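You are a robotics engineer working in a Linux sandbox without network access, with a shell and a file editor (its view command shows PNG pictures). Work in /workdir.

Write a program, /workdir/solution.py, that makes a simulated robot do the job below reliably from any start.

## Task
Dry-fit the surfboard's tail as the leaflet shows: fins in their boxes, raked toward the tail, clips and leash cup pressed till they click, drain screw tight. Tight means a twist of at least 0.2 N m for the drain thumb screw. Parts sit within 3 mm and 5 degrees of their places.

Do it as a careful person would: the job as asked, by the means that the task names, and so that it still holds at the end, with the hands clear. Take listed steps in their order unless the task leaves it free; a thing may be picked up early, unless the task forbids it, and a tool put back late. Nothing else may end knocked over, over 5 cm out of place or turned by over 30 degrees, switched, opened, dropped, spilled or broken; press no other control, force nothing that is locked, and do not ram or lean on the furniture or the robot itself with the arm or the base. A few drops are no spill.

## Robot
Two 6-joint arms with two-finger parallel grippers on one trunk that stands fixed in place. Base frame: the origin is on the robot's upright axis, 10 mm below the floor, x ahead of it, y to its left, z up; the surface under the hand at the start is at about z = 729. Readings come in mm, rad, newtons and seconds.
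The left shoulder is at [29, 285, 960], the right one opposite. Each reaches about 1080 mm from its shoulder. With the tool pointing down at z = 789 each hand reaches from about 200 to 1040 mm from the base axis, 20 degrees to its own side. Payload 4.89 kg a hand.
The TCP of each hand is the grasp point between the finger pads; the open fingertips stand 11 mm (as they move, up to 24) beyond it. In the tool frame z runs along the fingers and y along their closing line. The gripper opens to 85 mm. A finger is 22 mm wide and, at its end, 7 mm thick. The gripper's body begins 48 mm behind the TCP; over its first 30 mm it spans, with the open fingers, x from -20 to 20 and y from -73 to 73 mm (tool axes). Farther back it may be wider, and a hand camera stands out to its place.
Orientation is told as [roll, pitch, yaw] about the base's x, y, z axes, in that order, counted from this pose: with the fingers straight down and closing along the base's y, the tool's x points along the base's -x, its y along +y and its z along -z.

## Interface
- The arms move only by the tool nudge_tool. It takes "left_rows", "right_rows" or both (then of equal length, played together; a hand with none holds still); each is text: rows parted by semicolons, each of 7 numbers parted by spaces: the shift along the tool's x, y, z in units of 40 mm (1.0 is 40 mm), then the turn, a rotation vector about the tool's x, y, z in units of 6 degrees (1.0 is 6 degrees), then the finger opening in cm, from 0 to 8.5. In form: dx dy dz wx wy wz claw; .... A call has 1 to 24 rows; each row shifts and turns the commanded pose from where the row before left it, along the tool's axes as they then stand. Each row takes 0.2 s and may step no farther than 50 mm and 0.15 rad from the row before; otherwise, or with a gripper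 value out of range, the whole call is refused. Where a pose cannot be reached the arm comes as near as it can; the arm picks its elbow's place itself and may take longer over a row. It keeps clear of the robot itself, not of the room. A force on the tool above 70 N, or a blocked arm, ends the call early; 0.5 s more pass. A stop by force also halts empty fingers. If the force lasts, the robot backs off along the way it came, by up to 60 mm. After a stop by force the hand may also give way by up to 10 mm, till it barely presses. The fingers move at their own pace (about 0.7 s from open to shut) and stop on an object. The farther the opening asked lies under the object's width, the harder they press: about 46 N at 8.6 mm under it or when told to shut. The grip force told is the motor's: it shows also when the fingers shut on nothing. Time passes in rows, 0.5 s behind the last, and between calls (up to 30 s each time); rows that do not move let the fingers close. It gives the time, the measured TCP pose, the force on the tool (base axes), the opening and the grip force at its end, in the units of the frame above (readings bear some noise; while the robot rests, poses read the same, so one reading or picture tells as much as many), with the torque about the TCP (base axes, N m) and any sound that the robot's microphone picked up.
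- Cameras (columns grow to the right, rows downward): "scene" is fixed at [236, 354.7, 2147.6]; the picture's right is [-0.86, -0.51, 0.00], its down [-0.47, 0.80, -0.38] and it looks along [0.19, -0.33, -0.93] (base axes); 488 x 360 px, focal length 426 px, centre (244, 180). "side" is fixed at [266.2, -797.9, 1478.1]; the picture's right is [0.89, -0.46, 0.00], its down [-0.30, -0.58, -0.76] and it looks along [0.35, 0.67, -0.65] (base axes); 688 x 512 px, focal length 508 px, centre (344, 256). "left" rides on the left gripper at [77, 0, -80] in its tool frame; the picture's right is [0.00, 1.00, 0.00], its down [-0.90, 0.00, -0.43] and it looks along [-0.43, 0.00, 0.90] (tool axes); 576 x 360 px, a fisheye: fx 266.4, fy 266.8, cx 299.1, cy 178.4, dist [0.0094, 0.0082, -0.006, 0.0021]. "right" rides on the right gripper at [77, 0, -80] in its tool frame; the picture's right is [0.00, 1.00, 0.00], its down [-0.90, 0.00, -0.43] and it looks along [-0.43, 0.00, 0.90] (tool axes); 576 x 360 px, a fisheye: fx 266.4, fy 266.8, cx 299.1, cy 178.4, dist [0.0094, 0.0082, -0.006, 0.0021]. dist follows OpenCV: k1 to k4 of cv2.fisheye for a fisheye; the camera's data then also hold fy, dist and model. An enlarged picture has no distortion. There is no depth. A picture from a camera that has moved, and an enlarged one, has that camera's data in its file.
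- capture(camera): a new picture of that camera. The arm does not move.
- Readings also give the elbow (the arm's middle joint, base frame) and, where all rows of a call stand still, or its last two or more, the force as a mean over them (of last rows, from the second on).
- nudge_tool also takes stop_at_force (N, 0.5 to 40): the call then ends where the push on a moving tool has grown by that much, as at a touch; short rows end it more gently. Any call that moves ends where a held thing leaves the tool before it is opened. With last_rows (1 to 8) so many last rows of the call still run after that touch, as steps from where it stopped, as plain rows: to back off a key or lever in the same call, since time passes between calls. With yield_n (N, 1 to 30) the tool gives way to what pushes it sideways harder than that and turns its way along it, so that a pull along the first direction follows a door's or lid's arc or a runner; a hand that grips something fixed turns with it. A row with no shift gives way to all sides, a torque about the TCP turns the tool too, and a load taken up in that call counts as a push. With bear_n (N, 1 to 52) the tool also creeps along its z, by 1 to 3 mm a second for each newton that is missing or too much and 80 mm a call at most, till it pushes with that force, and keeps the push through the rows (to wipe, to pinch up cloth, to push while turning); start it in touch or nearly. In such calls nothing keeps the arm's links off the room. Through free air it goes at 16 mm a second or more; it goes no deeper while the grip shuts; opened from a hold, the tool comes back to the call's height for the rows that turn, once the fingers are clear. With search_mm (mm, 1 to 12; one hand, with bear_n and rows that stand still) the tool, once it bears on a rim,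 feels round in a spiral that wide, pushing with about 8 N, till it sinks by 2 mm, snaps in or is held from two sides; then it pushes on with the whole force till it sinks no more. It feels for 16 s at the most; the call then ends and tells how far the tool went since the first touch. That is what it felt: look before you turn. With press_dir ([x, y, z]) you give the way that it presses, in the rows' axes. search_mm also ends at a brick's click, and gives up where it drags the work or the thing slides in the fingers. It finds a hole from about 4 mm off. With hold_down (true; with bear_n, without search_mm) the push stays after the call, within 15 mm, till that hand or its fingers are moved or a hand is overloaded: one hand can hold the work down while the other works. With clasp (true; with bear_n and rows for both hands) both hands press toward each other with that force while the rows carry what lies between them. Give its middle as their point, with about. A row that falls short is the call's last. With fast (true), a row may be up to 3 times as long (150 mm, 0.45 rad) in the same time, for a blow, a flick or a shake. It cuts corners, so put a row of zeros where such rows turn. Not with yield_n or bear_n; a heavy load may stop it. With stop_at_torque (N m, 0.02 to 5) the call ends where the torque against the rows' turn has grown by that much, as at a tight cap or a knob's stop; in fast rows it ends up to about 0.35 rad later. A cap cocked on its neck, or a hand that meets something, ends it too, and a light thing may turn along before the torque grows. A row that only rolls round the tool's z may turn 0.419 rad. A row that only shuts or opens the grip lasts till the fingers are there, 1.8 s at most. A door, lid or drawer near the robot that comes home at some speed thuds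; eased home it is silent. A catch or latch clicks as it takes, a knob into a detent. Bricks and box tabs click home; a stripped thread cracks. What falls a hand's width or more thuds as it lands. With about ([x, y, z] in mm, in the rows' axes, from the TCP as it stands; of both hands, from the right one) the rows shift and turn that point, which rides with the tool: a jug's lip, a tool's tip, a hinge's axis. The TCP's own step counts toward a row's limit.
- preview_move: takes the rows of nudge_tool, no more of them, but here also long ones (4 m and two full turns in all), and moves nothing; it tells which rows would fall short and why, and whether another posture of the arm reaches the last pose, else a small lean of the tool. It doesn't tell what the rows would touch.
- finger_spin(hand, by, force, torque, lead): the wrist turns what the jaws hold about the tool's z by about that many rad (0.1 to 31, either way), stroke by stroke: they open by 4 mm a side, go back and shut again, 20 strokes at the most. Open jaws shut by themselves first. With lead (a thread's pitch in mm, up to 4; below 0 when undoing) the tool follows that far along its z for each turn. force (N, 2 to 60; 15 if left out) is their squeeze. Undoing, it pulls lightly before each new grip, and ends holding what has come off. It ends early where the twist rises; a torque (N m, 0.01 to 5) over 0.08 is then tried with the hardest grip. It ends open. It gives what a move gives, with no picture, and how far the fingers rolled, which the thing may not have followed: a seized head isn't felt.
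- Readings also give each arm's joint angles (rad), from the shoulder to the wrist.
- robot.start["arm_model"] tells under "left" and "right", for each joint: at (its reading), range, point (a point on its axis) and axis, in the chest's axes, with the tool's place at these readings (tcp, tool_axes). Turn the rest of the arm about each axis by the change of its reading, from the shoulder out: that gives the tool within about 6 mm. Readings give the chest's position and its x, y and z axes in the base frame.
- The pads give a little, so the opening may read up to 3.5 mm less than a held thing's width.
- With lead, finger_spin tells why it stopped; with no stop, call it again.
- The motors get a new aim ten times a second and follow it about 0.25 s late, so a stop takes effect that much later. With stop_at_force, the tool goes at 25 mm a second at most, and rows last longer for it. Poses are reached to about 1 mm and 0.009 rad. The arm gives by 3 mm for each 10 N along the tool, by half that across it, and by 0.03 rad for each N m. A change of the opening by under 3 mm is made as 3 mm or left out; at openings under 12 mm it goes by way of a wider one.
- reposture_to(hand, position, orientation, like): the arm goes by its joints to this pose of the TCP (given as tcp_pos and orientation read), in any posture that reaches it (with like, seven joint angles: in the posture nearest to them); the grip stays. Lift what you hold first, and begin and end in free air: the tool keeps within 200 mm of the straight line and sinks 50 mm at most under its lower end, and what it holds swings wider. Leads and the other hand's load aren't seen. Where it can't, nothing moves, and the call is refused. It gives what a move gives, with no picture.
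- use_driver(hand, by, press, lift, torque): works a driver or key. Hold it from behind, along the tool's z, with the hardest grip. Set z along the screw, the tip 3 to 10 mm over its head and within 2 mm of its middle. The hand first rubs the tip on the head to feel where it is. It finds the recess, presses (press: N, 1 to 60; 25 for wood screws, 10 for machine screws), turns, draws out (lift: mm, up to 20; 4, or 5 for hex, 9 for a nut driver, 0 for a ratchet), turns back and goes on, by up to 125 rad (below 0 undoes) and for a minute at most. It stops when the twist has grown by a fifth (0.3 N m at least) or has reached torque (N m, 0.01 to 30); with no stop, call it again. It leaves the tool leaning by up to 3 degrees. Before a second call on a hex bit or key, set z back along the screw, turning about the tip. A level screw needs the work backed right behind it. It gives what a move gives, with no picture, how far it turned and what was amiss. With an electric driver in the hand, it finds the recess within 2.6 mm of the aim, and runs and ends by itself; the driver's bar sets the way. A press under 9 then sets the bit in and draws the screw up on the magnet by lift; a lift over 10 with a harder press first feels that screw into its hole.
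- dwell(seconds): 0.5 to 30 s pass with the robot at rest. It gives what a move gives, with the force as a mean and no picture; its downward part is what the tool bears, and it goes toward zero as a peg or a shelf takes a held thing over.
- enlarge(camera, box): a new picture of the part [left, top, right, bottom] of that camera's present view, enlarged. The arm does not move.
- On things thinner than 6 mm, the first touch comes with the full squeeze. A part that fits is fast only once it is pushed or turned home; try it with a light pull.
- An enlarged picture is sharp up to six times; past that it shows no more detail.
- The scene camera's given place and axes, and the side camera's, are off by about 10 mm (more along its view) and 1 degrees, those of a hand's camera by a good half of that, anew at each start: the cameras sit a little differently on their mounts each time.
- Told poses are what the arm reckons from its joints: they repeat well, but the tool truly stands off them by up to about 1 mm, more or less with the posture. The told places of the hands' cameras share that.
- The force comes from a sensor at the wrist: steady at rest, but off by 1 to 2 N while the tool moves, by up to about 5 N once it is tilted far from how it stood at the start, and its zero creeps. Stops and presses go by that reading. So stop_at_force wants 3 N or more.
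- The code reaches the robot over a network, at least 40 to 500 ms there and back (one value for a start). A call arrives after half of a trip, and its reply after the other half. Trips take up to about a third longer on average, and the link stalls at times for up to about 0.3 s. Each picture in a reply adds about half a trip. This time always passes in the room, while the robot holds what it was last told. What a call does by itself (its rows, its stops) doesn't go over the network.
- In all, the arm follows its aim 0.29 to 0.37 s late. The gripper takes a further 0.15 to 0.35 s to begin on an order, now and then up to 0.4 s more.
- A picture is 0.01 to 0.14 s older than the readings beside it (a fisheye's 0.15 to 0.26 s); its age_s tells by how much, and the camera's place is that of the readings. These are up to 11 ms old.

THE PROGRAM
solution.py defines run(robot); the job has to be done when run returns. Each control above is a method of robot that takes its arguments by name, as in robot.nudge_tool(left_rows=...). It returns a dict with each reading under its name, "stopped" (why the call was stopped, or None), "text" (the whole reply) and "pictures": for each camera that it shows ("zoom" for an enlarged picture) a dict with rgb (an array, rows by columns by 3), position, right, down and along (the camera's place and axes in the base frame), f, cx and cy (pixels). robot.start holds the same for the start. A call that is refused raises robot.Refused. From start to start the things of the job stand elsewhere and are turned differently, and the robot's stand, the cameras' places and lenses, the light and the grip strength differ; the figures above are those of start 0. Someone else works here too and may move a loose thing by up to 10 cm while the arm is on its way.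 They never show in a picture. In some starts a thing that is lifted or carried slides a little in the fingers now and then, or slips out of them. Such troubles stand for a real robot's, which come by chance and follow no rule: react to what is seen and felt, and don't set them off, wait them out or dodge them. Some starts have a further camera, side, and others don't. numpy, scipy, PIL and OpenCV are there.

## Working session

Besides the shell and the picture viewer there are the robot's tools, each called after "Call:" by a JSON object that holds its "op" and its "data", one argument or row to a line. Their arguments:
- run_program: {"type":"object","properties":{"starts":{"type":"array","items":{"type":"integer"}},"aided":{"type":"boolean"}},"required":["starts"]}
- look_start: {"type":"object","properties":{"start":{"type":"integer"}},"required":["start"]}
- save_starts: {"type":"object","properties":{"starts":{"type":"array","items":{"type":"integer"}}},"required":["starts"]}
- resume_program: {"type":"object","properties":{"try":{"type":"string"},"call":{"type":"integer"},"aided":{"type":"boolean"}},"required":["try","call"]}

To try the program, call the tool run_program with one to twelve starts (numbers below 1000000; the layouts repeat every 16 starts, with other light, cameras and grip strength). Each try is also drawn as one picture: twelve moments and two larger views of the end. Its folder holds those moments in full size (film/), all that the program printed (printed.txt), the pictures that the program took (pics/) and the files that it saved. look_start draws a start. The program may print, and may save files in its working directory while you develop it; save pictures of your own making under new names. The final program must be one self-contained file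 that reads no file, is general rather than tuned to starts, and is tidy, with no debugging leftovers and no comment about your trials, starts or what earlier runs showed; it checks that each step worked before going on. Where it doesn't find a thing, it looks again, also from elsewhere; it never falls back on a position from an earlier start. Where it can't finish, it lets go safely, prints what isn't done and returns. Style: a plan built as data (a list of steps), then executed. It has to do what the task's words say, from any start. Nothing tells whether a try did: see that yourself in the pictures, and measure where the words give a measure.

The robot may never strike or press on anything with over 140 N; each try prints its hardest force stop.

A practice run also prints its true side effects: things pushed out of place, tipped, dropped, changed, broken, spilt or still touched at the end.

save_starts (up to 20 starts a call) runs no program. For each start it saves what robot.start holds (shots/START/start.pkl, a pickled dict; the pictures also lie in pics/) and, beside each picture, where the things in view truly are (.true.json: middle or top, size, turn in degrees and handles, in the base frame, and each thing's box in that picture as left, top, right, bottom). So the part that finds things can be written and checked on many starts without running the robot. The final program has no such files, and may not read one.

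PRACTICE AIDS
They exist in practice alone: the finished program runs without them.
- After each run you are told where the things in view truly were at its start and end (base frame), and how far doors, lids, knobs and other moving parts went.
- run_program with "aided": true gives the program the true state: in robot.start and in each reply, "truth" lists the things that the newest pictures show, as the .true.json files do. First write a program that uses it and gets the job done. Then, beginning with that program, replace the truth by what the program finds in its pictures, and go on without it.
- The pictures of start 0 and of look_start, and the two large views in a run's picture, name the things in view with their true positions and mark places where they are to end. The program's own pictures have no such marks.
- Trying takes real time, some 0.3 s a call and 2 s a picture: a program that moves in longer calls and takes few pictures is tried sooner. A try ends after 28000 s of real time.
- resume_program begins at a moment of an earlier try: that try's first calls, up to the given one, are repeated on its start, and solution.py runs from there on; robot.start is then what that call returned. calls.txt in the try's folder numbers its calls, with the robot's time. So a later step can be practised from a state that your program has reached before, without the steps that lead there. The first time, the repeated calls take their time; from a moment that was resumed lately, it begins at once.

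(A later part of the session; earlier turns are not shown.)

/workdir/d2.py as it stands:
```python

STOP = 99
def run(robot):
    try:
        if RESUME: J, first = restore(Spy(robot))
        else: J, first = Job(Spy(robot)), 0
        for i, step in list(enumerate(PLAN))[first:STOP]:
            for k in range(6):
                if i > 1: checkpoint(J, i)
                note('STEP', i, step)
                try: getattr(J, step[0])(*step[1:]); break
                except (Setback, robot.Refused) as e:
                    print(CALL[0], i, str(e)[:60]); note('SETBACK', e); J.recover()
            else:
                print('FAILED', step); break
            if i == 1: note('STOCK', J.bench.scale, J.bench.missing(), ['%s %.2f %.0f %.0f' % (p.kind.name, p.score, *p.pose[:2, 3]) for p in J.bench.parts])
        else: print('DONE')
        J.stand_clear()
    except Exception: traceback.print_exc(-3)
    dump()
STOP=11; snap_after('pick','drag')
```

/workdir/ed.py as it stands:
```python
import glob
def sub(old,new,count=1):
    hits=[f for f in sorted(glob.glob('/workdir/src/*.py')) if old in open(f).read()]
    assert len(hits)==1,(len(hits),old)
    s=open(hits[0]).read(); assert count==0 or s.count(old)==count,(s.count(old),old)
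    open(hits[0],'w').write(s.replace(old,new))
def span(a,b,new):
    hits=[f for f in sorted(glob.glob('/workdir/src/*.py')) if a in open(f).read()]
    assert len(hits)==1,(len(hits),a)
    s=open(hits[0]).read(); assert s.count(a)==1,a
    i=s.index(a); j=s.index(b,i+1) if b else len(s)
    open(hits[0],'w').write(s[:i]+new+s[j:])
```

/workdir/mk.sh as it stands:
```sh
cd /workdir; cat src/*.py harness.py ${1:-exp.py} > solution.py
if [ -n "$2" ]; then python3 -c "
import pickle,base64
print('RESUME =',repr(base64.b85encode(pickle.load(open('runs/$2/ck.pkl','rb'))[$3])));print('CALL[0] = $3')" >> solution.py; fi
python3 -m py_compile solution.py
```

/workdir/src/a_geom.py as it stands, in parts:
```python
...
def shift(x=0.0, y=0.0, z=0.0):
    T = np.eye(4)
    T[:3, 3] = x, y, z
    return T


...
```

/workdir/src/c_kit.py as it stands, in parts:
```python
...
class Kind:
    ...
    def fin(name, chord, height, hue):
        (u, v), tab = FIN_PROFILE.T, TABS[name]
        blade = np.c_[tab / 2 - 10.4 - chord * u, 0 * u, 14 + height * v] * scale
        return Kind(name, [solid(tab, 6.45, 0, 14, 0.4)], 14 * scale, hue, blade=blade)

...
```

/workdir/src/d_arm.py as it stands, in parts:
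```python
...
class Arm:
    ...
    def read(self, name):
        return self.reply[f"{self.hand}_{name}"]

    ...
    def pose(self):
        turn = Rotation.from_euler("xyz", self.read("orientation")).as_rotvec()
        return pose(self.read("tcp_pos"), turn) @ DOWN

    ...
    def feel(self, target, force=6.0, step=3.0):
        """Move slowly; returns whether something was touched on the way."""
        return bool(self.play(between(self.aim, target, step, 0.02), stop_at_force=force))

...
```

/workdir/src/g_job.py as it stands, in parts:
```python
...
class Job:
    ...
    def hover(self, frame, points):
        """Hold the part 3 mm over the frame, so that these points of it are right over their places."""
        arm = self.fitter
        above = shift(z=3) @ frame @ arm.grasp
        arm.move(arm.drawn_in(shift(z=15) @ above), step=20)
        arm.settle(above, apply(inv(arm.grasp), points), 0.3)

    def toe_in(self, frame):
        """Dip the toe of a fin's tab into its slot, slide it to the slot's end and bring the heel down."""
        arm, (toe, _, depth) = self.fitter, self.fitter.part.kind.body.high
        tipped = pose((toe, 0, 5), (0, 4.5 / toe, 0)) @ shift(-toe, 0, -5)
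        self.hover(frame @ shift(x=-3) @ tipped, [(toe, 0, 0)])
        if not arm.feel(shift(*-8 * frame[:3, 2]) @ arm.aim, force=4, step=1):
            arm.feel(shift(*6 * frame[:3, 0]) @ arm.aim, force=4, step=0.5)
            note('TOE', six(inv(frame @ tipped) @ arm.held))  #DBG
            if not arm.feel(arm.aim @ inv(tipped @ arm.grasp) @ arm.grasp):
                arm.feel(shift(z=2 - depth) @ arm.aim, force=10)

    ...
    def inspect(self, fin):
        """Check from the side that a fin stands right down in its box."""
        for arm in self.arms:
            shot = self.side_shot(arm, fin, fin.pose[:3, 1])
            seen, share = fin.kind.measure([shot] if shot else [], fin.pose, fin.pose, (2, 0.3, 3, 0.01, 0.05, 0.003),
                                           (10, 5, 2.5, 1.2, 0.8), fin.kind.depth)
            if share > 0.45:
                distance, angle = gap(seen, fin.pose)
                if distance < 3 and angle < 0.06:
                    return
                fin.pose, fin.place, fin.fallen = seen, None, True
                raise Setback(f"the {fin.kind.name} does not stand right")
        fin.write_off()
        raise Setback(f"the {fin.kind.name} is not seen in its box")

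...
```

Call:
{"op": "run_program", "data": {
  "starts": [6,14,16,17,18,22,26,30]
}}

```text
start 6: the program ran to its end; ended at 1749 s after 652 calls; force stops 0; side effects: none; picture: runs/043_start6/film.png
truly, at the start (base frame, mm): long fin box middle [730.0, -178.0, 732.0], turned -102.0 degrees; keel fin middle [778.0, -459.0, 814.0], turned 71.0 degrees; short fin box middle [587.0, -209.0, 732.0], turned -103.0 degrees; small side fin middle [583.0, -391.0, 785.0], turned 71.0 degrees; short fin box middle [860.0, -192.0, 732.0], turned -106.0 degrees; small side fin middle [632.0, -408.0, 785.0], turned 71.0 degrees; medium fin box middle [783.0, -157.0, 732.0], turned -103.0 degrees; large side fin middle [680.0, -427.0, 795.0], turned 71.0 degrees; medium fin box middle [684.0, -151.0, 732.0], turned -104.0 degrees; large side fin middle [729.0, -444.0, 795.0], turned 71.0 degrees; drain collar middle [528.0, 0.0, 732.0], turned -101.0 degrees; lock clip middle [469.0, -456.0, 741.0], turned -103.0 degrees; lock clip middle [481.0, -408.0, 741.0], turned -103.0 degrees; lock clip middle [492.0, -359.0, 741.0], turned -103.0 degrees; lock clip middle [504.0, -311.0, 741.0], turned -103.0 degrees; lock clip middle [515.0, -263.0, 741.0], turned -103.0 degrees
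truly, at the end (base frame, mm): long fin box middle [750.0, 123.0, 791.0], turned -102.0 degrees; keel fin middle [745.0, 96.0, 870.0], turned 78.0 degrees; short fin box middle [640.0, 130.0, 791.0], turned -102.0 degrees; small side fin middle [635.0, 103.0, 842.0], turned 78.0 degrees; short fin box middle [854.0, 86.0, 791.0], turned -102.0 degrees; small side fin middle [848.0, 59.0, 842.0], turned 78.0 degrees; medium fin box middle [937.0, 225.0, 791.0], turned -102.0 degrees; large side fin middle [612.0, 262.0, 852.0], turned 79.0 degrees; medium fin box middle [618.0, 291.0, 791.0], turned -102.0 degrees; large side fin middle [931.0, 197.0, 852.0], turned 78.0 degrees; drain collar middle [785.0, 297.0, 791.0], turned -66.0 degrees; lock clip middle [764.0, 191.0, 805.0], turned -101.0 degrees; lock clip middle [862.0, 131.0, 805.0], turned 79.0 degrees; lock clip middle [649.0, 174.0, 805.0], turned 78.0 degrees; lock clip middle [949.0, 280.0, 805.0], turned -101.0 degrees; lock clip middle [629.0, 345.0, 805.0], turned -101.0 degrees
DONE

start 14: the program ran to its end; ended at 1621 s after 696 calls; force stops 0; side effects: none; picture: runs/043_start14/film.png
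truly, at the start (base frame, mm): long fin box middle [697.0, 139.0, 731.0], turned -76.0 degrees; keel fin middle [894.0, -117.0, 813.0], turned 95.0 degrees; short fin box middle [596.0, 74.0, 731.0], turned -77.0 degrees; small side fin middle [689.0, -135.0, 784.0], turned 95.0 degrees; short fin box middle [824.0, 124.0, 731.0], turned -81.0 degrees; small side fin middle [740.0, -131.0, 784.0], turned 95.0 degrees; medium fin box middle [764.0, 151.0, 731.0], turned -81.0 degrees; large side fin middle [792.0, -128.0, 794.0], turned 95.0 degrees; medium fin box middle [643.0, 95.0, 731.0], turned -73.0 degrees; large side fin middle [843.0, -123.0, 794.0], turned 95.0 degrees; drain collar middle [462.0, 172.0, 731.0], turned -93.0 degrees; lock clip middle [518.0, -195.0, 740.0], turned -92.0 degrees; lock clip middle [520.0, -146.0, 740.0], turned -92.0 degrees; lock clip middle [522.0, -96.0, 740.0], turned -92.0 degrees; lock clip middle [524.0, -47.0, 740.0], turned -92.0 degrees; lock clip middle [526.0, 2.0, 740.0], turned -92.0 degrees
truly, at the end (base frame, mm): long fin box middle [602.0, 414.0, 790.0], turned -77.0 degrees; keel fin middle [608.0, 388.0, 869.0], turned 103.0 degrees; short fin box middle [499.0, 376.0, 790.0], turned -77.0 degrees; small side fin middle [505.0, 349.0, 841.0], turned 103.0 degrees; short fin box middle [711.0, 423.0, 790.0], turned -77.0 degrees; small side fin middle [717.0, 396.0, 841.0], turned 102.0 degrees; medium fin box middle [731.0, 585.0, 790.0], turned -77.0 degrees; large side fin middle [419.0, 486.0, 851.0], turned 103.0 degrees; medium fin box middle [413.0, 514.0, 790.0], turned -77.0 degrees; large side fin middle [738.0, 557.0, 851.0], turned 103.0 degrees; drain collar middle [564.0, 587.0,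 790.0], turned -107.0 degrees; lock clip middle [587.0, 482.0, 804.0], turned 102.0 degrees; lock clip middle [701.0, 467.0, 804.0], turned -77.0 degrees; lock clip middle [489.0, 420.0, 804.0], turned -78.0 degrees; lock clip middle [719.0, 638.0, 804.0], turned -77.0 degrees; lock clip middle [401.0, 568.0, 804.0], turned -77.0 degrees
186 6 the left arm was held up: stopped in row 9 (left hand): the 
DONE

start 16: the program ran to its end; ended at 1549 s after 621 calls; force stops 0; side effects: none; picture: runs/043_start16/film.png
truly, at the start (base frame, mm): long fin box middle [717.0, -176.0, 742.0], turned -99.0 degrees; keel fin middle [767.0, -476.0, 829.0], turned 71.0 degrees; short fin box middle [582.0, -120.0, 742.0], turned -104.0 degrees; small side fin middle [563.0, -405.0, 799.0], turned 71.0 degrees; short fin box middle [836.0, -208.0, 742.0], turned -103.0 degrees; small side fin middle [614.0, -423.0, 799.0], turned 71.0 degrees; medium fin box middle [777.0, -218.0, 742.0], turned -95.0 degrees; large side fin middle [665.0, -442.0, 809.0], turned 71.0 degrees; medium fin box middle [652.0, -201.0, 742.0], turned -106.0 degrees; large side fin middle [716.0, -460.0, 809.0], turned 71.0 degrees; drain collar middle [534.0, -110.0, 742.0], turned -125.0 degrees; lock clip middle [412.0, -450.0, 752.0], turned -99.0 degrees; lock clip middle [421.0, -399.0, 752.0], turned -99.0 degrees; lock clip middle [429.0, -347.0, 752.0], turned -99.0 degrees; lock clip middle [437.0, -296.0, 752.0], turned -99.0 degrees; lock clip middle [445.0, -244.0, 752.0], turned -99.0 degrees
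truly, at the end (base frame, mm): long fin box middle [728.0, 117.0, 804.0], turned -101.0 degrees; keel fin middle [723.0, 89.0, 888.0], turned 79.0 degrees; short fin box middle [612.0, 124.0, 804.0], turned -101.0 degrees; small side fin middle [607.0, 95.0, 858.0], turned 79.0 degrees; short fin box middle [838.0, 79.0, 804.0], turned -101.0 degrees; small side fin middle [832.0, 50.0, 858.0], turned 79.0 degrees; medium fin box middle [925.0, 226.0, 804.0], turned 79.0 degrees; large side fin middle [582.0, 263.0, 868.0], turned 79.0 degrees; medium fin box middle [588.0, 293.0, 804.0], turned -101.0 degrees; large side fin middle [919.0, 196.0, 868.0], turned 79.0 degrees; drain collar middle [764.0, 301.0, 804.0], turned -89.0 degrees; lock clip middle [742.0, 189.0, 819.0], turned -101.0 degrees; lock clip middle [847.0, 126.0, 819.0], turned 78.0 degrees; lock clip middle [622.0, 170.0, 819.0], turned 79.0 degrees; lock clip middle [936.0, 283.0, 819.0], turned -102.0 degrees; lock clip middle [599.0, 350.0, 819.0], turned -101.0 degrees
DONE

start 17: the program ran to its end; ended at 2029 s after 755 calls; force stops 0; side effects: none; picture: runs/043_start17/film.png
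truly, at the start (base frame, mm): long fin box middle [738.0, -63.0, 722.0], turned -93.0 degrees; keel fin middle [871.0, -329.0, 804.0], turned 104.0 degrees; short fin box middle [614.0, -121.0, 722.0], turned -94.0 degrees; small side fin middle [673.0, -378.0, 776.0], turned 104.0 degrees; short fin box middle [849.0, -84.0, 722.0], turned -86.0 degrees; small side fin middle [722.0, -366.0, 776.0], turned 104.0 degrees; medium fin box middle [791.0, -50.0, 722.0], turned -91.0 degrees; large side fin middle [772.0, -355.0, 786.0], turned 104.0 degrees; medium fin box middle [681.0, -20.0, 722.0], turned -98.0 degrees; large side fin middle [822.0, -342.0, 786.0], turned 104.0 degrees; drain collar middle [599.0, 6.0, 722.0], turned -61.0 degrees; lock clip middle [487.0, -374.0, 732.0], turned -98.0 degrees; lock clip middle [493.0, -326.0, 732.0], turned -98.0 degrees; lock clip middle [499.0, -277.0, 732.0], turned -98.0 degrees; lock clip middle [506.0, -228.0, 732.0], turned -98.0 degrees; lock clip middle [512.0, -180.0, 732.0], turned -98.0 degrees
truly, at the end (base frame, mm): long fin box middle [689.0, 233.0, 781.0], turned -91.0 degrees; keel fin middle [688.0, 206.0, 860.0], turned 89.0 degrees; short fin box middle [580.0, 221.0, 781.0], turned -91.0 degrees; small side fin middle [579.0, 193.0, 832.0], turned 89.0 degrees; short fin box middle [796.0, 217.0, 781.0], turned -91.0 degrees; small side fin middle [795.0, 189.0, 832.0], turned 89.0 degrees; medium fin box middle [853.0, 368.0, 781.0], turned -91.0 degrees; large side fin middle [528.0, 345.0, 842.0], turned 89.0 degrees; medium fin box middle [529.0, 373.0, 781.0], turned -91.0 degrees; large side fin middle [853.0, 340.0, 842.0], turned 89.0 degrees; drain collar middle [691.0, 410.0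, 781.0], turned 2.0 degrees; lock clip middle [690.0, 303.0, 795.0], turned 89.0 degrees; lock clip middle [797.0, 262.0, 795.0], turned 89.0 degrees; lock clip middle [581.0, 265.0, 795.0], turned -91.0 degrees; lock clip middle [853.0, 423.0, 795.0], turned 89.0 degrees; lock clip middle [530.0, 428.0, 795.0], turned -90.0 degrees
518 16 the left arm was held up: stopped in row 13 (left hand): the
546 16 the clip has shifted in the fingers
567 16 the clip does not stand in its seat
694 19 the left arm was held up: stopped in row 17 (left hand): the
DONE

start 18: the program ran to its end; ended at 1659 s after 651 calls; force stops 0; side effects: none; picture: runs/043_start18/film.png
truly, at the start (base frame, mm): long fin box middle [860.0, -38.0, 739.0], turned -90.0 degrees; keel fin middle [999.0, -284.0, 820.0], turned 89.0 degrees; short fin box middle [716.0, 65.0, 739.0], turned -99.0 degrees; small side fin middle [799.0, -281.0, 792.0], turned 89.0 degrees; short fin box middle [980.0, 17.0, 739.0], turned -93.0 degrees; small side fin middle [849.0, -282.0, 792.0], turned 89.0 degrees; medium fin box middle [913.0, -16.0, 739.0], turned -88.0 degrees; large side fin middle [899.0, -284.0, 801.0], turned 89.0 degrees; medium fin box middle [804.0, -46.0, 739.0], turned -80.0 degrees; large side fin middle [949.0, -285.0, 801.0], turned 89.0 degrees; drain collar middle [592.0, 107.0, 739.0], turned -93.0 degrees; lock clip middle [639.0, -347.0, 749.0], turned -97.0 degrees; lock clip middle [645.0, -299.0, 749.0], turned -97.0 degrees; lock clip middle [651.0, -251.0, 749.0], turned -97.0 degrees; lock clip middle [658.0, -204.0, 749.0], turned -97.0 degrees; lock clip middle [664.0, -156.0, 749.0], turned -97.0 degrees
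truly, at the end (base frame, mm): long fin box middle [784.0, 313.0, 797.0], turned -85.0 degrees; keel fin middle [786.0, 286.0, 874.0], turned 95.0 degrees; short fin box middle [679.0, 290.0, 797.0], turned -85.0 degrees; small side fin middle [682.0, 263.0, 847.0], turned 95.0 degrees; short fin box middle [891.0, 307.0, 797.0], turned -86.0 degrees; small side fin middle [892.0, 280.0, 847.0], turned 94.0 degrees; medium fin box middle [932.0, 460.0, 797.0], turned -85.0 degrees; large side fin middle [617.0, 406.0, 856.0], turned 95.0 degrees; medium fin box middle [615.0, 434.0, 797.0], turned -85.0 degrees; large side fin middle [934.0, 432.0, 856.0], turned 95.0 degrees; drain collar middle [770.0, 485.0, 797.0], turned -113.0 degrees; lock clip middle [778.0, 380.0, 810.0], turned -85.0 degrees; lock clip middle [887.0, 351.0, 810.0], turned 95.0 degrees; lock clip middle [676.0, 333.0, 810.0], turned 95.0 degrees; lock clip middle [927.0, 513.0, 810.0], turned -85.0 degrees; lock clip middle [610.0, 487.0, 810.0], turned -85.0 degrees
DONE

start 22: the program ran to its end; ended at 1654 s after 671 calls; force stops 0; side effects: none; picture: runs/043_start22/film.png
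truly, at the start (base frame, mm): long fin box middle [730.0, -178.0, 732.0], turned -102.0 degrees; keel fin middle [778.0, -459.0, 814.0], turned 71.0 degrees; short fin box middle [587.0, -209.0, 732.0], turned -103.0 degrees; small side fin middle [584.0, -391.0, 785.0], turned 71.0 degrees; short fin box middle [860.0, -191.0, 732.0], turned -106.0 degrees; small side fin middle [632.0, -408.0, 785.0], turned 71.0 degrees; medium fin box middle [783.0, -157.0, 732.0], turned -103.0 degrees; large side fin middle [680.0, -426.0, 795.0], turned 71.0 degrees; medium fin box middle [684.0, -150.0, 732.0], turned -104.0 degrees; large side fin middle [729.0, -443.0, 795.0], turned 71.0 degrees; drain collar middle [528.0, 0.0, 732.0], turned -101.0 degrees; lock clip middle [470.0, -455.0, 741.0], turned -103.0 degrees; lock clip middle [481.0, -407.0, 741.0], turned -103.0 degrees; lock clip middle [492.0, -359.0, 741.0], turned -103.0 degrees; lock clip middle [504.0, -311.0, 741.0], turned -103.0 degrees; lock clip middle [515.0, -263.0, 741.0], turned -103.0 degrees
truly, at the end (base frame, mm): long fin box middle [750.0, 123.0, 791.0], turned -102.0 degrees; keel fin middle [744.0, 97.0, 870.0], turned 78.0 degrees; short fin box middle [640.0, 130.0, 791.0], turned -102.0 degrees; small side fin middle [635.0, 103.0, 842.0], turned 78.0 degrees; short fin box middle [853.0, 86.0, 791.0], turned -102.0 degrees; small side fin middle [848.0, 59.0, 842.0], turned 78.0 degrees; medium fin box middle [937.0, 226.0, 791.0], turned -102.0 degrees; large side fin middle [612.0, 263.0, 852.0], turned 78.0 degrees; medium fin box middle [618.0, 292.0, 791.0], turned -102.0 degrees; large side fin middle [931.0, 198.0, 852.0], turned 78.0 degrees; drain collar middle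 [785.0, 297.0, 791.0], turned -66.0 degrees; lock clip middle [764.0, 192.0, 805.0], turned -102.0 degrees; lock clip middle [862.0, 131.0, 805.0], turned 78.0 degrees; lock clip middle [649.0, 175.0, 805.0], turned 78.0 degrees; lock clip middle [948.0, 280.0, 805.0], turned 78.0 degrees; lock clip middle [629.0, 345.0, 805.0], turned -102.0 degrees
DONE

start 26: the program ran to its end; ended at 1876 s after 677 calls; force stops 0; side effects: none; picture: runs/043_start26/film.png
truly, at the start (base frame, mm): long fin box middle [721.0, -88.0, 727.0], turned -95.0 degrees; keel fin middle [756.0, -442.0, 814.0], turned 68.0 degrees; short fin box middle [583.0, -153.0, 727.0], turned -100.0 degrees; small side fin middle [554.0, -363.0, 784.0], turned 68.0 degrees; short fin box middle [826.0, -186.0, 727.0], turned -96.0 degrees; small side fin middle [605.0, -383.0, 784.0], turned 68.0 degrees; medium fin box middle [770.0, -163.0, 727.0], turned -95.0 degrees; large side fin middle [655.0, -404.0, 794.0], turned 68.0 degrees; medium fin box middle [647.0, -160.0, 727.0], turned -106.0 degrees; large side fin middle [705.0, -424.0, 794.0], turned 68.0 degrees; drain collar middle [483.0, -5.0, 727.0], turned -93.0 degrees; lock clip middle [456.0, -384.0, 737.0], turned -103.0 degrees; lock clip middle [467.0, -333.0, 737.0], turned -103.0 degrees; lock clip middle [479.0, -282.0, 737.0], turned -103.0 degrees; lock clip middle [490.0, -231.0, 737.0], turned -103.0 degrees; lock clip middle [502.0, -180.0, 737.0], turned -103.0 degrees
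truly, at the end (base frame, mm): long fin box middle [713.0, 169.0, 790.0], turned -99.0 degrees; keel fin middle [709.0, 140.0, 874.0], turned 81.0 degrees; short fin box middle [597.0, 171.0, 790.0], turned -99.0 degrees; small side fin middle [592.0, 142.0, 843.0], turned 81.0 degrees; short fin box middle [824.0, 135.0, 790.0], turned 81.0 degrees; small side fin middle [819.0, 107.0, 843.0], turned 81.0 degrees; medium fin box middle [905.0, 286.0, 790.0], turned -99.0 degrees; large side fin middle [560.0, 309.0, 854.0], turned 81.0 degrees; medium fin box middle [565.0, 339.0, 790.0], turned -99.0 degrees; large side fin middle [901.0, 256.0, 854.0], turned 81.0 degrees; drain collar middle [741.0, 354.0, 790.0], turned -81.0 degrees; lock clip middle [724.0, 241.0, 804.0], turned -99.0 degrees; lock clip middle [831.0, 183.0, 804.0], turned 81.0 degrees; lock clip middle [604.0, 218.0, 804.0], turned -99.0 degrees; lock clip middle [914.0, 344.0, 804.0], turned -99.0 degrees; lock clip middle [574.0, 397.0, 804.0], turned -99.0 degrees
118 4 the left arm was held up: stopped in row 9 (left hand): the 
DONE

start 30: the program ran to its end; ended at 1655 s after 622 calls; force stops 0; side effects: none; picture: runs/043_start30/film.png
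truly, at the start (base frame, mm): long fin box middle [697.0, 139.0, 731.0], turned -76.0 degrees; keel fin middle [894.0, -117.0, 813.0], turned 95.0 degrees; short fin box middle [596.0, 74.0, 731.0], turned -77.0 degrees; small side fin middle [689.0, -135.0, 784.0], turned 95.0 degrees; short fin box middle [824.0, 124.0, 731.0], turned -81.0 degrees; small side fin middle [740.0, -131.0, 784.0], turned 95.0 degrees; medium fin box middle [764.0, 151.0, 731.0], turned -81.0 degrees; large side fin middle [792.0, -128.0, 794.0], turned 95.0 degrees; medium fin box middle [643.0, 95.0, 731.0], turned -73.0 degrees; large side fin middle [843.0, -123.0, 794.0], turned 95.0 degrees; drain collar middle [462.0, 172.0, 731.0], turned -93.0 degrees; lock clip middle [518.0, -195.0, 740.0], turned -92.0 degrees; lock clip middle [520.0, -146.0, 740.0], turned -92.0 degrees; lock clip middle [522.0, -96.0, 740.0], turned -92.0 degrees; lock clip middle [524.0, -47.0, 740.0], turned -92.0 degrees; lock clip middle [526.0, 2.0, 740.0], turned -92.0 degrees
truly, at the end (base frame, mm): long fin box middle [602.0, 414.0, 790.0], turned -77.0 degrees; keel fin middle [608.0, 388.0, 869.0], turned 103.0 degrees; short fin box middle [499.0, 376.0, 790.0], turned -77.0 degrees; small side fin middle [505.0, 349.0, 841.0], turned 103.0 degrees; short fin box middle [711.0, 423.0, 790.0], turned -77.0 degrees; small side fin middle [717.0, 397.0, 841.0], turned 103.0 degrees; medium fin box middle [731.0, 585.0, 790.0], turned -77.0 degrees; large side fin middle [419.0, 486.0, 851.0], turned 103.0 degrees; medium fin box middle [413.0, 514.0, 790.0], turned -77.0 degrees; large side fin middle [737.0, 557.0, 851.0], turned 103.0 degrees; drain collar middle [563.0, 587.0,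 790.0], turned -103.0 degrees; lock clip middle [587.0, 482.0, 804.0], turned 102.0 degrees; lock clip middle [701.0, 467.0, 804.0], turned -77.0 degrees; lock clip middle [489.0, 420.0, 804.0], turned -77.0 degrees; lock clip middle [719.0, 638.0, 804.0], turned -78.0 degrees; lock clip middle [401.0, 568.0, 804.0], turned -78.0 degrees
DONE
```

```bash
cd /workdir; for r in runs/043_*; do echo -n "${r#runs/043_}: "; grep STOCK $r/log.txt | awk '{printf "%.4f  insp ", $3}'; grep -E "inspect [0-9]" $r/log.txt | awk '{printf "%s,%s ", $5,$7}'; echo -n " sunk "; grep -A3 TOE $r/log.txt | grep SUNK | awk '{printf "%.1f ", $3-$5}'; echo -n " nSUNK "; grep -c SUNK $r/log.txt; done; ls runs/043_start17/film | tail -4
```

```text
start14: 0.9881  insp [0.33,1.69 [1.30,1.16 [1.48,1.23 [1.66,0.64 [0.89,0.15  sunk -8.9 -1.6 -1.8 -1.5 -1.2 -1.8  nSUNK 21
start16: 1.0403  insp [0.22,1.23 [0.77,1.02 [0.51,0.84 [1.89,0.14 [0.80,-0.36  sunk -2.0 -0.6 -1.5 -0.6 -7.8 -0.3  nSUNK 19
start17: 0.9813  insp [0.60,1.01 [0.65,0.94 [0.34,0.63 [2.26,-0.12 [1.57,0.34  sunk -0.1 -4.7 -0.3 -0.2 0.3 -2.9  nSUNK 20
start18: 0.9613  insp [1.30,1.04 [0.61,0.61 [0.84,0.94 [0.57,-0.46 [1.44,-0.36  sunk 0.5 1.1 0.6 0.6 0.5  nSUNK 18
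start22: 0.9889  insp [0.30,1.47 [0.67,0.96 [0.75,1.16 [0.41,1.11 [1.78,0.31  sunk -1.7 -2.1 -1.2 -2.3 -0.7  nSUNK 18
start26: 1.0443  insp [0.44,1.83 [0.43,1.32 [0.81,0.89 [1.95,0.25 [0.61,0.28  sunk 0.5 -0.2 0.0 0.7 1.0  nSUNK 18
start30: 0.9874  insp [0.73,1.06 [1.25,0.60 [1.02,0.60 [1.14,0.21 [1.51,-0.24  sunk -2.2 -1.4 -1.5 -1.9 -2.2  nSUNK 18
start6: 0.9894  insp [0.98,1.21 [1.37,0.90 [0.51,1.02 [1.51,0.63 [0.78,-0.39  sunk -2.5 -1.5 -2.0 -1.4 -1.4  nSUNK 18
08_1085s.png
09_1339s.png
10_1654s.png
11_2029s.png
```

View /workdir/runs/043_start17/film.png

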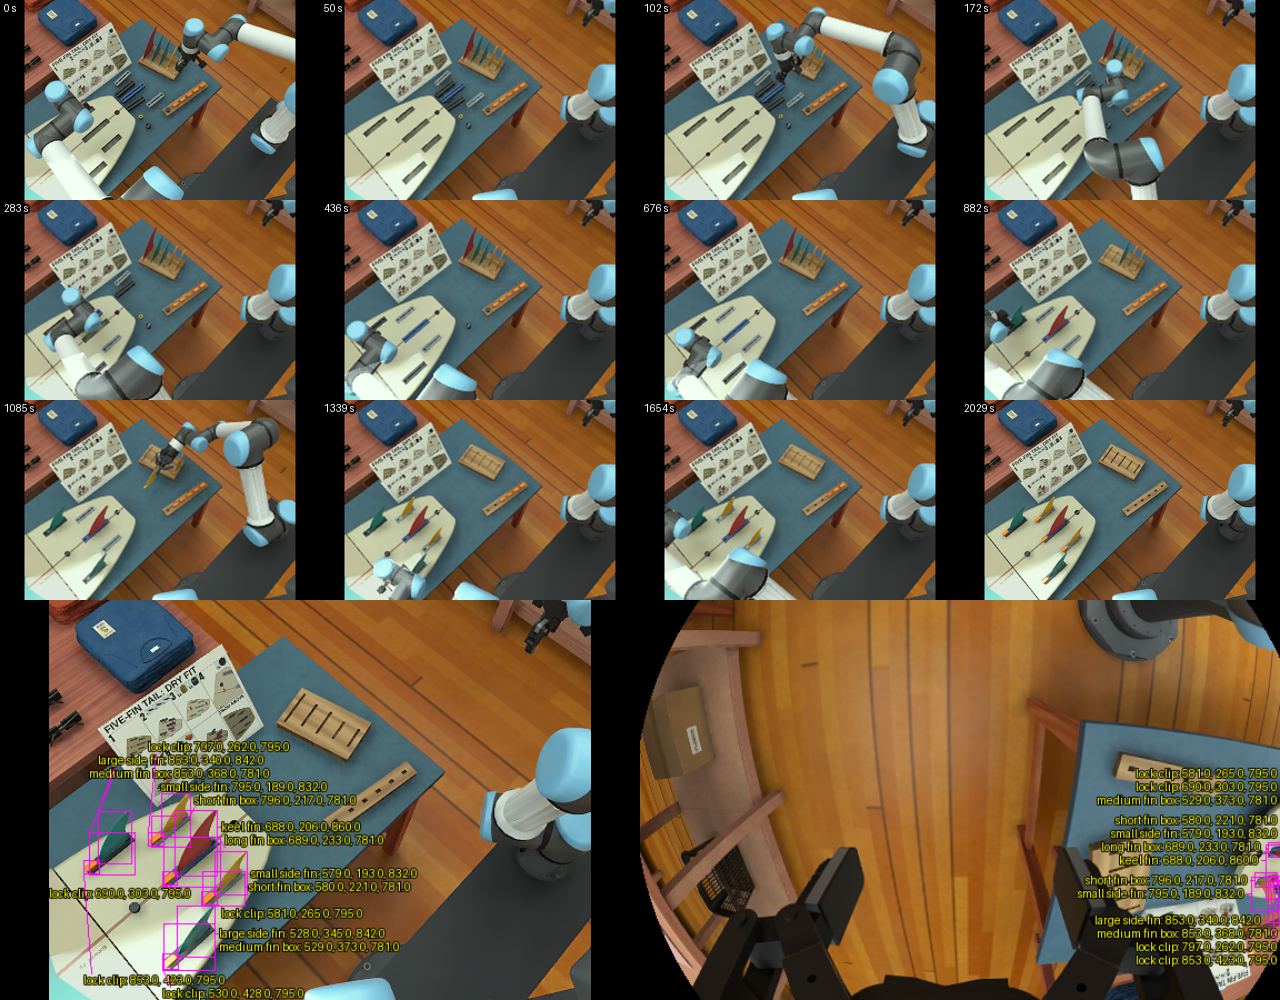

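```bash
cd /workdir && python3 - <<'E'
exec(open('/workdir/ed.py').read())
sub('''                if distance < 3 and angle < 0.06:''','''                if seen[2, 3] - fin.pose[2, 3] < 3 and distance < 4.5 and angle < 0.06:''')
sub('''        self.hover(frame @ shift(x=-3) @ tipped, [(toe, 0, 0)])
        if not arm.feel(shift(*-8 * frame[:3, 2]) @ arm.aim, force=4, step=1):''','''        self.hover(frame @ shift(-3, 0, 2) @ tipped, [(toe, 0, 0)])
        if not arm.feel(shift(*-9.5 * frame[:3, 2]) @ arm.aim, force=4, step=1):''')
E
(cat drop.py; echo "SEED=5; STOP=10") > d2.py; sh mk.sh d2.py; grep -B6 -A1 "SUNK 4.9\|SUNK 6.8 of 14" runs/043_start14/log.txt runs/043_start16/log.txt | sed 's/  */ /g; s/runs.043_start//' | cut -c1-130 | tail -18
```

```text
14/log.txt-322 . nudge l t=764 [599.4 422.3 870.3] F [-0.8 -0.4 0.4] w 6.1 
14/log.txt-323 . nudge l t=766 stop=4 [599.1 422.7 862.7] F [-0.6 -0.3 0.8] w 6.1 
14/log.txt-324 . nudge l t=769 stop=4 [598.6 424.5 861.7] F [-0.4 -1. 0.1] w 6.1 TOUCH 
14/log.txt-324 TOE [-0.57 0.54 -5.04 | -2 4 -2]
14/log.txt-325 . nudge l t=770 stop=6.0 [600.2 420.3 859.1] F [-0.1 -1.8 0.5] w 6.1 
14/log.txt-326 . nudge l t=772 stop=10 [600.3 420.8 857.1] F [-0.7 -1.5 1.7] w 6.1 TOUCH 
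14/log.txt:326 SUNK 4.9 of 13.8
14/log.txt-327 . nudge l t=773 [600.2 420.3 872.7] F [-0.9 -0.6 -0.1] w 6.1 
--
16/log.txt-470 . nudge l t=1196 [612.5 121.7 880.2] F [0. 0.6 0.2] w 6.1 
16/log.txt-471 . nudge l t=1198 stop=4 [612. 121.3 872.8] F [0.2 0.7 1.8] w 6.1 
16/log.txt-472 . nudge l t=1202 stop=4 [613.3 127.7 872.9] F [0.3 1.2 0.3] w 6.1 
16/log.txt-472 TOE [3.56 0.65 -3.74 | 8 2 -2]
16/log.txt-473 . nudge l t=1204 stop=6.0 [611.8 121.1 868.8] F [ 0. -0.2 -0.3] w 6.1 
16/log.txt-474 . nudge l t=1205 stop=10 [612.1 120.5 865.3] F [-0.2 0. 1.2] w 6.1 TOUCH 
16/log.txt:474 SUNK 6.8 of 14.6
16/log.txt-475 . nudge l t=1207 [612.2 121. 882. ] F [ 0.1 0.5 -0.7] w 6.1 
```

Call:
{"op": "run_program", "data": {
  "starts": [3,4,5,7,9,11]
}}

```text
start 3: the program ran to its end; ended at 1082 s after 423 calls; force stops 0; side effects: none; picture: runs/044_start3/film.png
truly, at the start (base frame, mm): long fin box middle [724.0, 12.0, 724.0], turned -91.0 degrees; keel fin middle [852.0, -210.0, 810.0], turned 101.0 degrees; short fin box middle [563.0, 4.0, 724.0], turned -79.0 degrees; small side fin middle [641.0, -250.0, 780.0], turned 101.0 degrees; short fin box middle [837.0, 15.0, 724.0], turned -81.0 degrees; small side fin middle [694.0, -240.0, 780.0], turned 101.0 degrees; medium fin box middle [785.0, 25.0, 724.0], turned -83.0 degrees; large side fin middle [747.0, -231.0, 790.0], turned 101.0 degrees; medium fin box middle [660.0, -30.0, 724.0], turned -85.0 degrees; large side fin middle [800.0, -221.0, 790.0], turned 101.0 degrees; drain collar middle [458.0, 240.0, 724.0], turned -69.0 degrees; lock clip middle [523.0, -268.0, 734.0], turned -82.0 degrees; lock clip middle [516.0, -216.0, 734.0], turned -82.0 degrees; lock clip middle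 [508.0, -165.0, 734.0], turned -82.0 degrees; lock clip middle [500.0, -114.0, 734.0], turned -82.0 degrees; lock clip middle [493.0, -63.0, 734.0], turned -82.0 degrees
truly, at the end (base frame, mm): long fin box middle [640.0, 340.0, 786.0], turned -84.0 degrees; keel fin middle [852.0, -210.0, 810.0], turned 101.0 degrees; short fin box middle [529.0, 313.0, 786.0], turned -84.0 degrees; small side fin middle [641.0, -250.0, 780.0], turned 101.0 degrees; short fin box middle [754.0, 338.0, 786.0], turned -84.0 degrees; small side fin middle [694.0, -240.0, 780.0], turned 101.0 degrees; medium fin box middle [793.0, 503.0, 786.0], turned -84.0 degrees; large side fin middle [747.0, -231.0, 790.0], turned 101.0 degrees; medium fin box middle [454.0, 465.0, 786.0], turned -83.0 degrees; large side fin middle [800.0, -221.0, 790.0], turned 101.0 degrees; drain collar middle [619.0, 526.0, 786.0], turned 5.0 degrees; lock clip middle [523.0, -268.0, 734.0], turned -82.0 degrees; lock clip middle [516.0, -216.0, 734.0], turned -82.0 degrees; lock clip middle [508.0, -165.0, 734.0], turned -82.0 degrees; lock clip middle [500.0, -114.0, 734.0], turned -82.0 degrees; lock clip middle [493.0, -63.0, 734.0], turned -82.0 degrees
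1:42 1:39 1:46 2:60 1:40 1:42 1:42 1:49

start 4: the program ran to its end; ended at 3156 s after 1175 calls; force stops 1, the hardest at 70 N; side effects: none; picture: runs/044_start4/film.png
truly, at the start (base frame, mm): long fin box middle [741.0, 55.0, 732.0], turned -78.0 degrees; keel fin middle [828.0, -173.0, 811.0], turned 110.0 degrees; short fin box middle [584.0, -9.0, 732.0], turned -82.0 degrees; small side fin middle [643.0, -240.0, 783.0], turned 110.0 degrees; short fin box middle [857.0, 41.0, 732.0], turned -100.0 degrees; small side fin middle [689.0, -224.0, 783.0], turned 110.0 degrees; medium fin box middle [795.0, 47.0, 732.0], turned -83.0 degrees; large side fin middle [736.0, -208.0, 793.0], turned 110.0 degrees; medium fin box middle [659.0, 66.0, 732.0], turned -74.0 degrees; large side fin middle [782.0, -191.0, 793.0], turned 110.0 degrees; drain collar middle [491.0, 236.0, 732.0], turned -56.0 degrees; lock clip middle [517.0, -217.0, 741.0], turned -91.0 degrees; lock clip middle [517.0, -169.0, 741.0], turned -91.0 degrees; lock clip middle [518.0, -122.0, 741.0], turned -91.0 degrees; lock clip middle [518.0, -75.0, 741.0], turned -91.0 degrees; lock clip middle [519.0, -27.0, 741.0], turned -91.0 degrees
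truly, at the end (base frame, mm): long fin box middle [648.0, 363.0, 789.0], turned 97.0 degrees; keel fin middle [828.0, -173.0, 811.0], turned 110.0 degrees; short fin box middle [547.0, 336.0, 789.0], turned -83.0 degrees; small side fin middle [643.0, -240.0, 783.0], turned 110.0 degrees; short fin box middle [753.0, 362.0, 789.0], turned -83.0 degrees; small side fin middle [689.0, -224.0, 783.0], turned 110.0 degrees; medium fin box middle [786.0, 514.0, 789.0], turned -83.0 degrees; large side fin middle [736.0, -208.0, 793.0], turned 110.0 degrees; medium fin box middle [476.0, 476.0, 789.0], turned -83.0 degrees; large side fin middle [782.0, -191.0, 793.0], turned 110.0 degrees; drain collar middle [627.0, 532.0, 789.0], turned -118.0 degrees; lock clip middle [517.0, -217.0, 741.0], turned -91.0 degrees; lock clip middle [517.0, -169.0, 741.0], turned -91.0 degrees; lock clip middle [518.0, -122.0, 741.0], turned -91.0 degrees; lock clip middle [518.0, -75.0, 741.0], turned -91.0 degrees; lock clip middle [519.0, -27.0, 741.0], turned -91.0 degrees
FAILED 464 1174 9 no loose screw was found
1:42 1:65 1:43 1:45 1:40 1:41 1:91

start 5: the program ran to its end; ended at 1965 s after 712 calls; force stops 0; side effects: none; picture: runs/044_start5/film.png
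truly, at the start (base frame, mm): long fin box middle [740.0, 2.0, 734.0], turned -91.0 degrees; keel fin middle [803.0, -270.0, 812.0], turned 97.0 degrees; short fin box middle [559.0, -26.0, 734.0], turned -103.0 degrees; small side fin middle [609.0, -294.0, 785.0], turned 97.0 degrees; short fin box middle [844.0, -81.0, 734.0], turned -94.0 degrees; small side fin middle [657.0, -289.0, 785.0], turned 97.0 degrees; medium fin box middle [783.0, -77.0, 734.0], turned -91.0 degrees; large side fin middle [706.0, -284.0, 794.0], turned 97.0 degrees; medium fin box middle [664.0, -50.0, 734.0], turned -100.0 degrees; large side fin middle [755.0, -278.0, 794.0], turned 97.0 degrees; drain collar middle [445.0, 186.0, 734.0], turned -97.0 degrees; lock clip middle [446.0, -341.0, 743.0], turned -95.0 degrees; lock clip middle [451.0, -294.0, 743.0], turned -95.0 degrees; lock clip middle [455.0, -247.0, 743.0], turned -95.0 degrees; lock clip middle [459.0, -200.0, 743.0], turned -95.0 degrees; lock clip middle [463.0, -153.0, 743.0], turned -95.0 degrees
truly, at the end (base frame, mm): long fin box middle [683.0, 257.0, 790.0], turned -91.0 degrees; keel fin middle [803.0, -270.0, 812.0], turned 97.0 degrees; short fin box middle [579.0, 245.0, 790.0], turned -91.0 degrees; small side fin middle [609.0, -294.0, 785.0], turned 97.0 degrees; short fin box middle [787.0, 242.0, 790.0], turned -91.0 degrees; small side fin middle [657.0, -289.0, 785.0], turned 97.0 degrees; medium fin box middle [841.0, 386.0, 790.0], turned -91.0 degrees; large side fin middle [706.0, -284.0, 794.0], turned 97.0 degrees; medium fin box middle [530.0, 392.0, 790.0], turned -91.0 degrees; large side fin middle [755.0, -278.0, 794.0], turned 97.0 degrees; drain collar middle [686.0,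 427.0, 790.0], turned -2.0 degrees; lock clip middle [446.0, -341.0, 743.0], turned -95.0 degrees; lock clip middle [451.0, -294.0, 743.0], turned -95.0 degrees; lock clip middle [455.0, -247.0, 743.0], turned -95.0 degrees; lock clip middle [459.0, -200.0, 743.0], turned -95.0 degrees; lock clip middle [463.0, -153.0, 743.0], turned -95.0 degrees
1:76 1:42 1:46 1:40 1:40 1:40 1:41 1:300

start 7: the program ran to its end; ended at 1553 s after 582 calls; force stops 0; side effects: none; picture: runs/044_start7/film.png
truly, at the start (base frame, mm): long fin box middle [720.0, -152.0, 729.0], turned -105.0 degrees; keel fin middle [871.0, -497.0, 818.0], turned 64.0 degrees; short fin box middle [589.0, -145.0, 729.0], turned -98.0 degrees; small side fin middle [671.0, -400.0, 787.0], turned 64.0 degrees; short fin box middle [838.0, -230.0, 729.0], turned -99.0 degrees; small side fin middle [721.0, -425.0, 787.0], turned 64.0 degrees; medium fin box middle [787.0, -189.0, 729.0], turned -97.0 degrees; large side fin middle [770.0, -450.0, 798.0], turned 64.0 degrees; medium fin box middle [654.0, -159.0, 729.0], turned -99.0 degrees; large side fin middle [820.0, -474.0, 798.0], turned 64.0 degrees; drain collar middle [540.0, 14.0, 729.0], turned -61.0 degrees; lock clip middle [446.0, -408.0, 739.0], turned -99.0 degrees; lock clip middle [454.0, -356.0, 739.0], turned -99.0 degrees; lock clip middle [462.0, -303.0, 739.0], turned -99.0 degrees; lock clip middle [471.0, -250.0, 739.0], turned -99.0 degrees; lock clip middle [479.0, -197.0, 739.0], turned -99.0 degrees
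truly, at the end (base frame, mm): long fin box middle [724.0, 164.0, 793.0], turned -99.0 degrees; keel fin middle [871.0, -497.0, 818.0], turned 64.0 degrees; short fin box middle [605.0, 167.0, 793.0], turned 81.0 degrees; small side fin middle [671.0, -400.0, 787.0], turned 64.0 degrees; short fin box middle [839.0, 131.0, 793.0], turned -99.0 degrees; small side fin middle [721.0, -425.0, 787.0], turned 64.0 degrees; medium fin box middle [920.0, 287.0, 793.0], turned -99.0 degrees; large side fin middle [770.0, -450.0, 798.0], turned 64.0 degrees; medium fin box middle [572.0, 339.0, 793.0], turned -98.0 degrees; large side fin middle [820.0, -474.0, 798.0], turned 64.0 degrees; drain collar middle [753.0, 355.0, 793.0], turned -87.0 degrees; lock clip middle [446.0, -408.0, 739.0], turned -99.0 degrees; lock clip middle [454.0, -356.0, 739.0], turned -99.0 degrees; lock clip middle [462.0, -303.0, 739.0], turned -99.0 degrees; lock clip middle [471.0, -250.0, 739.0], turned -99.0 degrees; lock clip middle [479.0, -197.0, 739.0], turned -99.0 degrees
1:82 1:39 1:56 1:51 1:63 1:41 0:24 1:136

start 9: the program ran to its end; ended at 3392 s after 1233 calls; force stops 0; side effects: tail leash on the floor; picture: runs/044_start9/film.png
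truly, at the start (base frame, mm): long fin box middle [723.0, -133.0, 725.0], turned -87.0 degrees; keel fin middle [834.0, -376.0, 811.0], turned 83.0 degrees; short fin box middle [600.0, -156.0, 725.0], turned -94.0 degrees; small side fin middle [620.0, -349.0, 781.0], turned 83.0 degrees; short fin box middle [851.0, -106.0, 725.0], turned -104.0 degrees; small side fin middle [673.0, -355.0, 781.0], turned 83.0 degrees; medium fin box middle [784.0, -108.0, 725.0], turned -90.0 degrees; large side fin middle [727.0, -364.0, 791.0], turned 83.0 degrees; medium fin box middle [658.0, -88.0, 725.0], turned -98.0 degrees; large side fin middle [780.0, -370.0, 791.0], turned 83.0 degrees; drain collar middle [531.0, 16.0, 725.0], turned -125.0 degrees; lock clip middle [495.0, -419.0, 735.0], turned -96.0 degrees; lock clip middle [501.0, -367.0, 735.0], turned -96.0 degrees; lock clip middle [507.0, -316.0, 735.0], turned -96.0 degrees; lock clip middle [512.0, -264.0, 735.0], turned -96.0 degrees; lock clip middle [518.0, -213.0, 735.0], turned -96.0 degrees
truly, at the end (base frame, mm): long fin box middle [695.0, 216.0, 787.0], turned 87.0 degrees; keel fin middle [834.0, -376.0, 811.0], turned 83.0 degrees; short fin box middle [581.0, 205.0, 787.0], turned -92.0 degrees; small side fin middle [620.0, -349.0, 781.0], turned 83.0 degrees; short fin box middle [808.0, 195.0, 787.0], turned 87.0 degrees; small side fin middle [673.0, -355.0, 781.0], turned 83.0 degrees; medium fin box middle [873.0, 352.0, 787.0], turned -93.0 degrees; large side fin middle [727.0, -364.0, 791.0], turned 83.0 degrees; medium fin box middle [531.0, 368.0, 787.0], turned -93.0 degrees; large side fin middle [780.0, -370.0, 791.0], turned 83.0 degrees; drain collar middle [680.0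, -100.0, 724.0], turned -45.0 degrees; lock clip middle [495.0, -419.0, 735.0], turned -96.0 degrees; lock clip middle [501.0, -367.0, 735.0], turned -96.0 degrees; lock clip middle [507.0, -316.0, 735.0], turned -96.0 degrees; lock clip middle [512.0, -264.0, 735.0], turned -96.0 degrees; lock clip middle [518.0, -213.0, 735.0], turned -96.0 degrees
FAILED 327 627 7 no loose collar was found
FAILED 629 1232 8 no loose cup was found
1:51 2:62 1:69 1:47 1:45

start 11: the program ran to its end; ended at 2806 s after 1045 calls; force stops 1, the hardest at 109 N; side effects: none; picture: runs/044_start11/film.png
truly, at the start (base frame, mm): long fin box middle [719.0, 121.0, 737.0], turned -71.0 degrees; keel fin middle [852.0, -140.0, 817.0], turned 103.0 degrees; short fin box middle [590.0, 88.0, 737.0], turned -85.0 degrees; small side fin middle [656.0, -186.0, 789.0], turned 103.0 degrees; short fin box middle [841.0, 86.0, 737.0], turned -76.0 degrees; small side fin middle [705.0, -175.0, 789.0], turned 103.0 degrees; medium fin box middle [786.0, 90.0, 737.0], turned -81.0 degrees; large side fin middle [755.0, -164.0, 799.0], turned 103.0 degrees; medium fin box middle [654.0, 79.0, 737.0], turned -82.0 degrees; large side fin middle [804.0, -153.0, 799.0], turned 103.0 degrees; drain collar middle [560.0, 195.0, 737.0], turned -60.0 degrees; lock clip middle [527.0, -211.0, 746.0], turned -92.0 degrees; lock clip middle [528.0, -163.0, 746.0], turned -92.0 degrees; lock clip middle [529.0, -114.0, 746.0], turned -92.0 degrees; lock clip middle [531.0, -66.0, 746.0], turned -92.0 degrees; lock clip middle [532.0, -18.0, 746.0], turned -92.0 degrees
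truly, at the end (base frame, mm): long fin box middle [601.0, 409.0, 795.0], turned -76.0 degrees; keel fin middle [852.0, -140.0, 817.0], turned 103.0 degrees; short fin box middle [500.0, 370.0, 795.0], turned 103.0 degrees; small side fin middle [656.0, -186.0, 789.0], turned 103.0 degrees; short fin box middle [707.0, 419.0, 795.0], turned -76.0 degrees; small side fin middle [705.0, -175.0, 789.0], turned 103.0 degrees; medium fin box middle [724.0, 578.0, 795.0], turned -76.0 degrees; large side fin middle [755.0, -164.0, 799.0], turned 103.0 degrees; medium fin box middle [413.0, 503.0, 795.0], turned -76.0 degrees; large side fin middle [804.0, -153.0, 799.0], turned 103.0 degrees; drain collar middle [559.0, 578.0, 795.0], turned -39.0 degrees; lock clip middle [527.0, -211.0, 746.0], turned -92.0 degrees; lock clip middle [528.0, -163.0, 746.0], turned -92.0 degrees; lock clip middle [529.0, -114.0, 746.0], turned -92.0 degrees; lock clip middle [531.0, -66.0, 746.0], turned -92.0 degrees; lock clip middle [532.0, -18.0, 746.0], turned -92.0 degrees
FAILED 370 908 8 no loose cup was found
1:72 1:40 1:38 1:43 1:40 1:38 4:134
```

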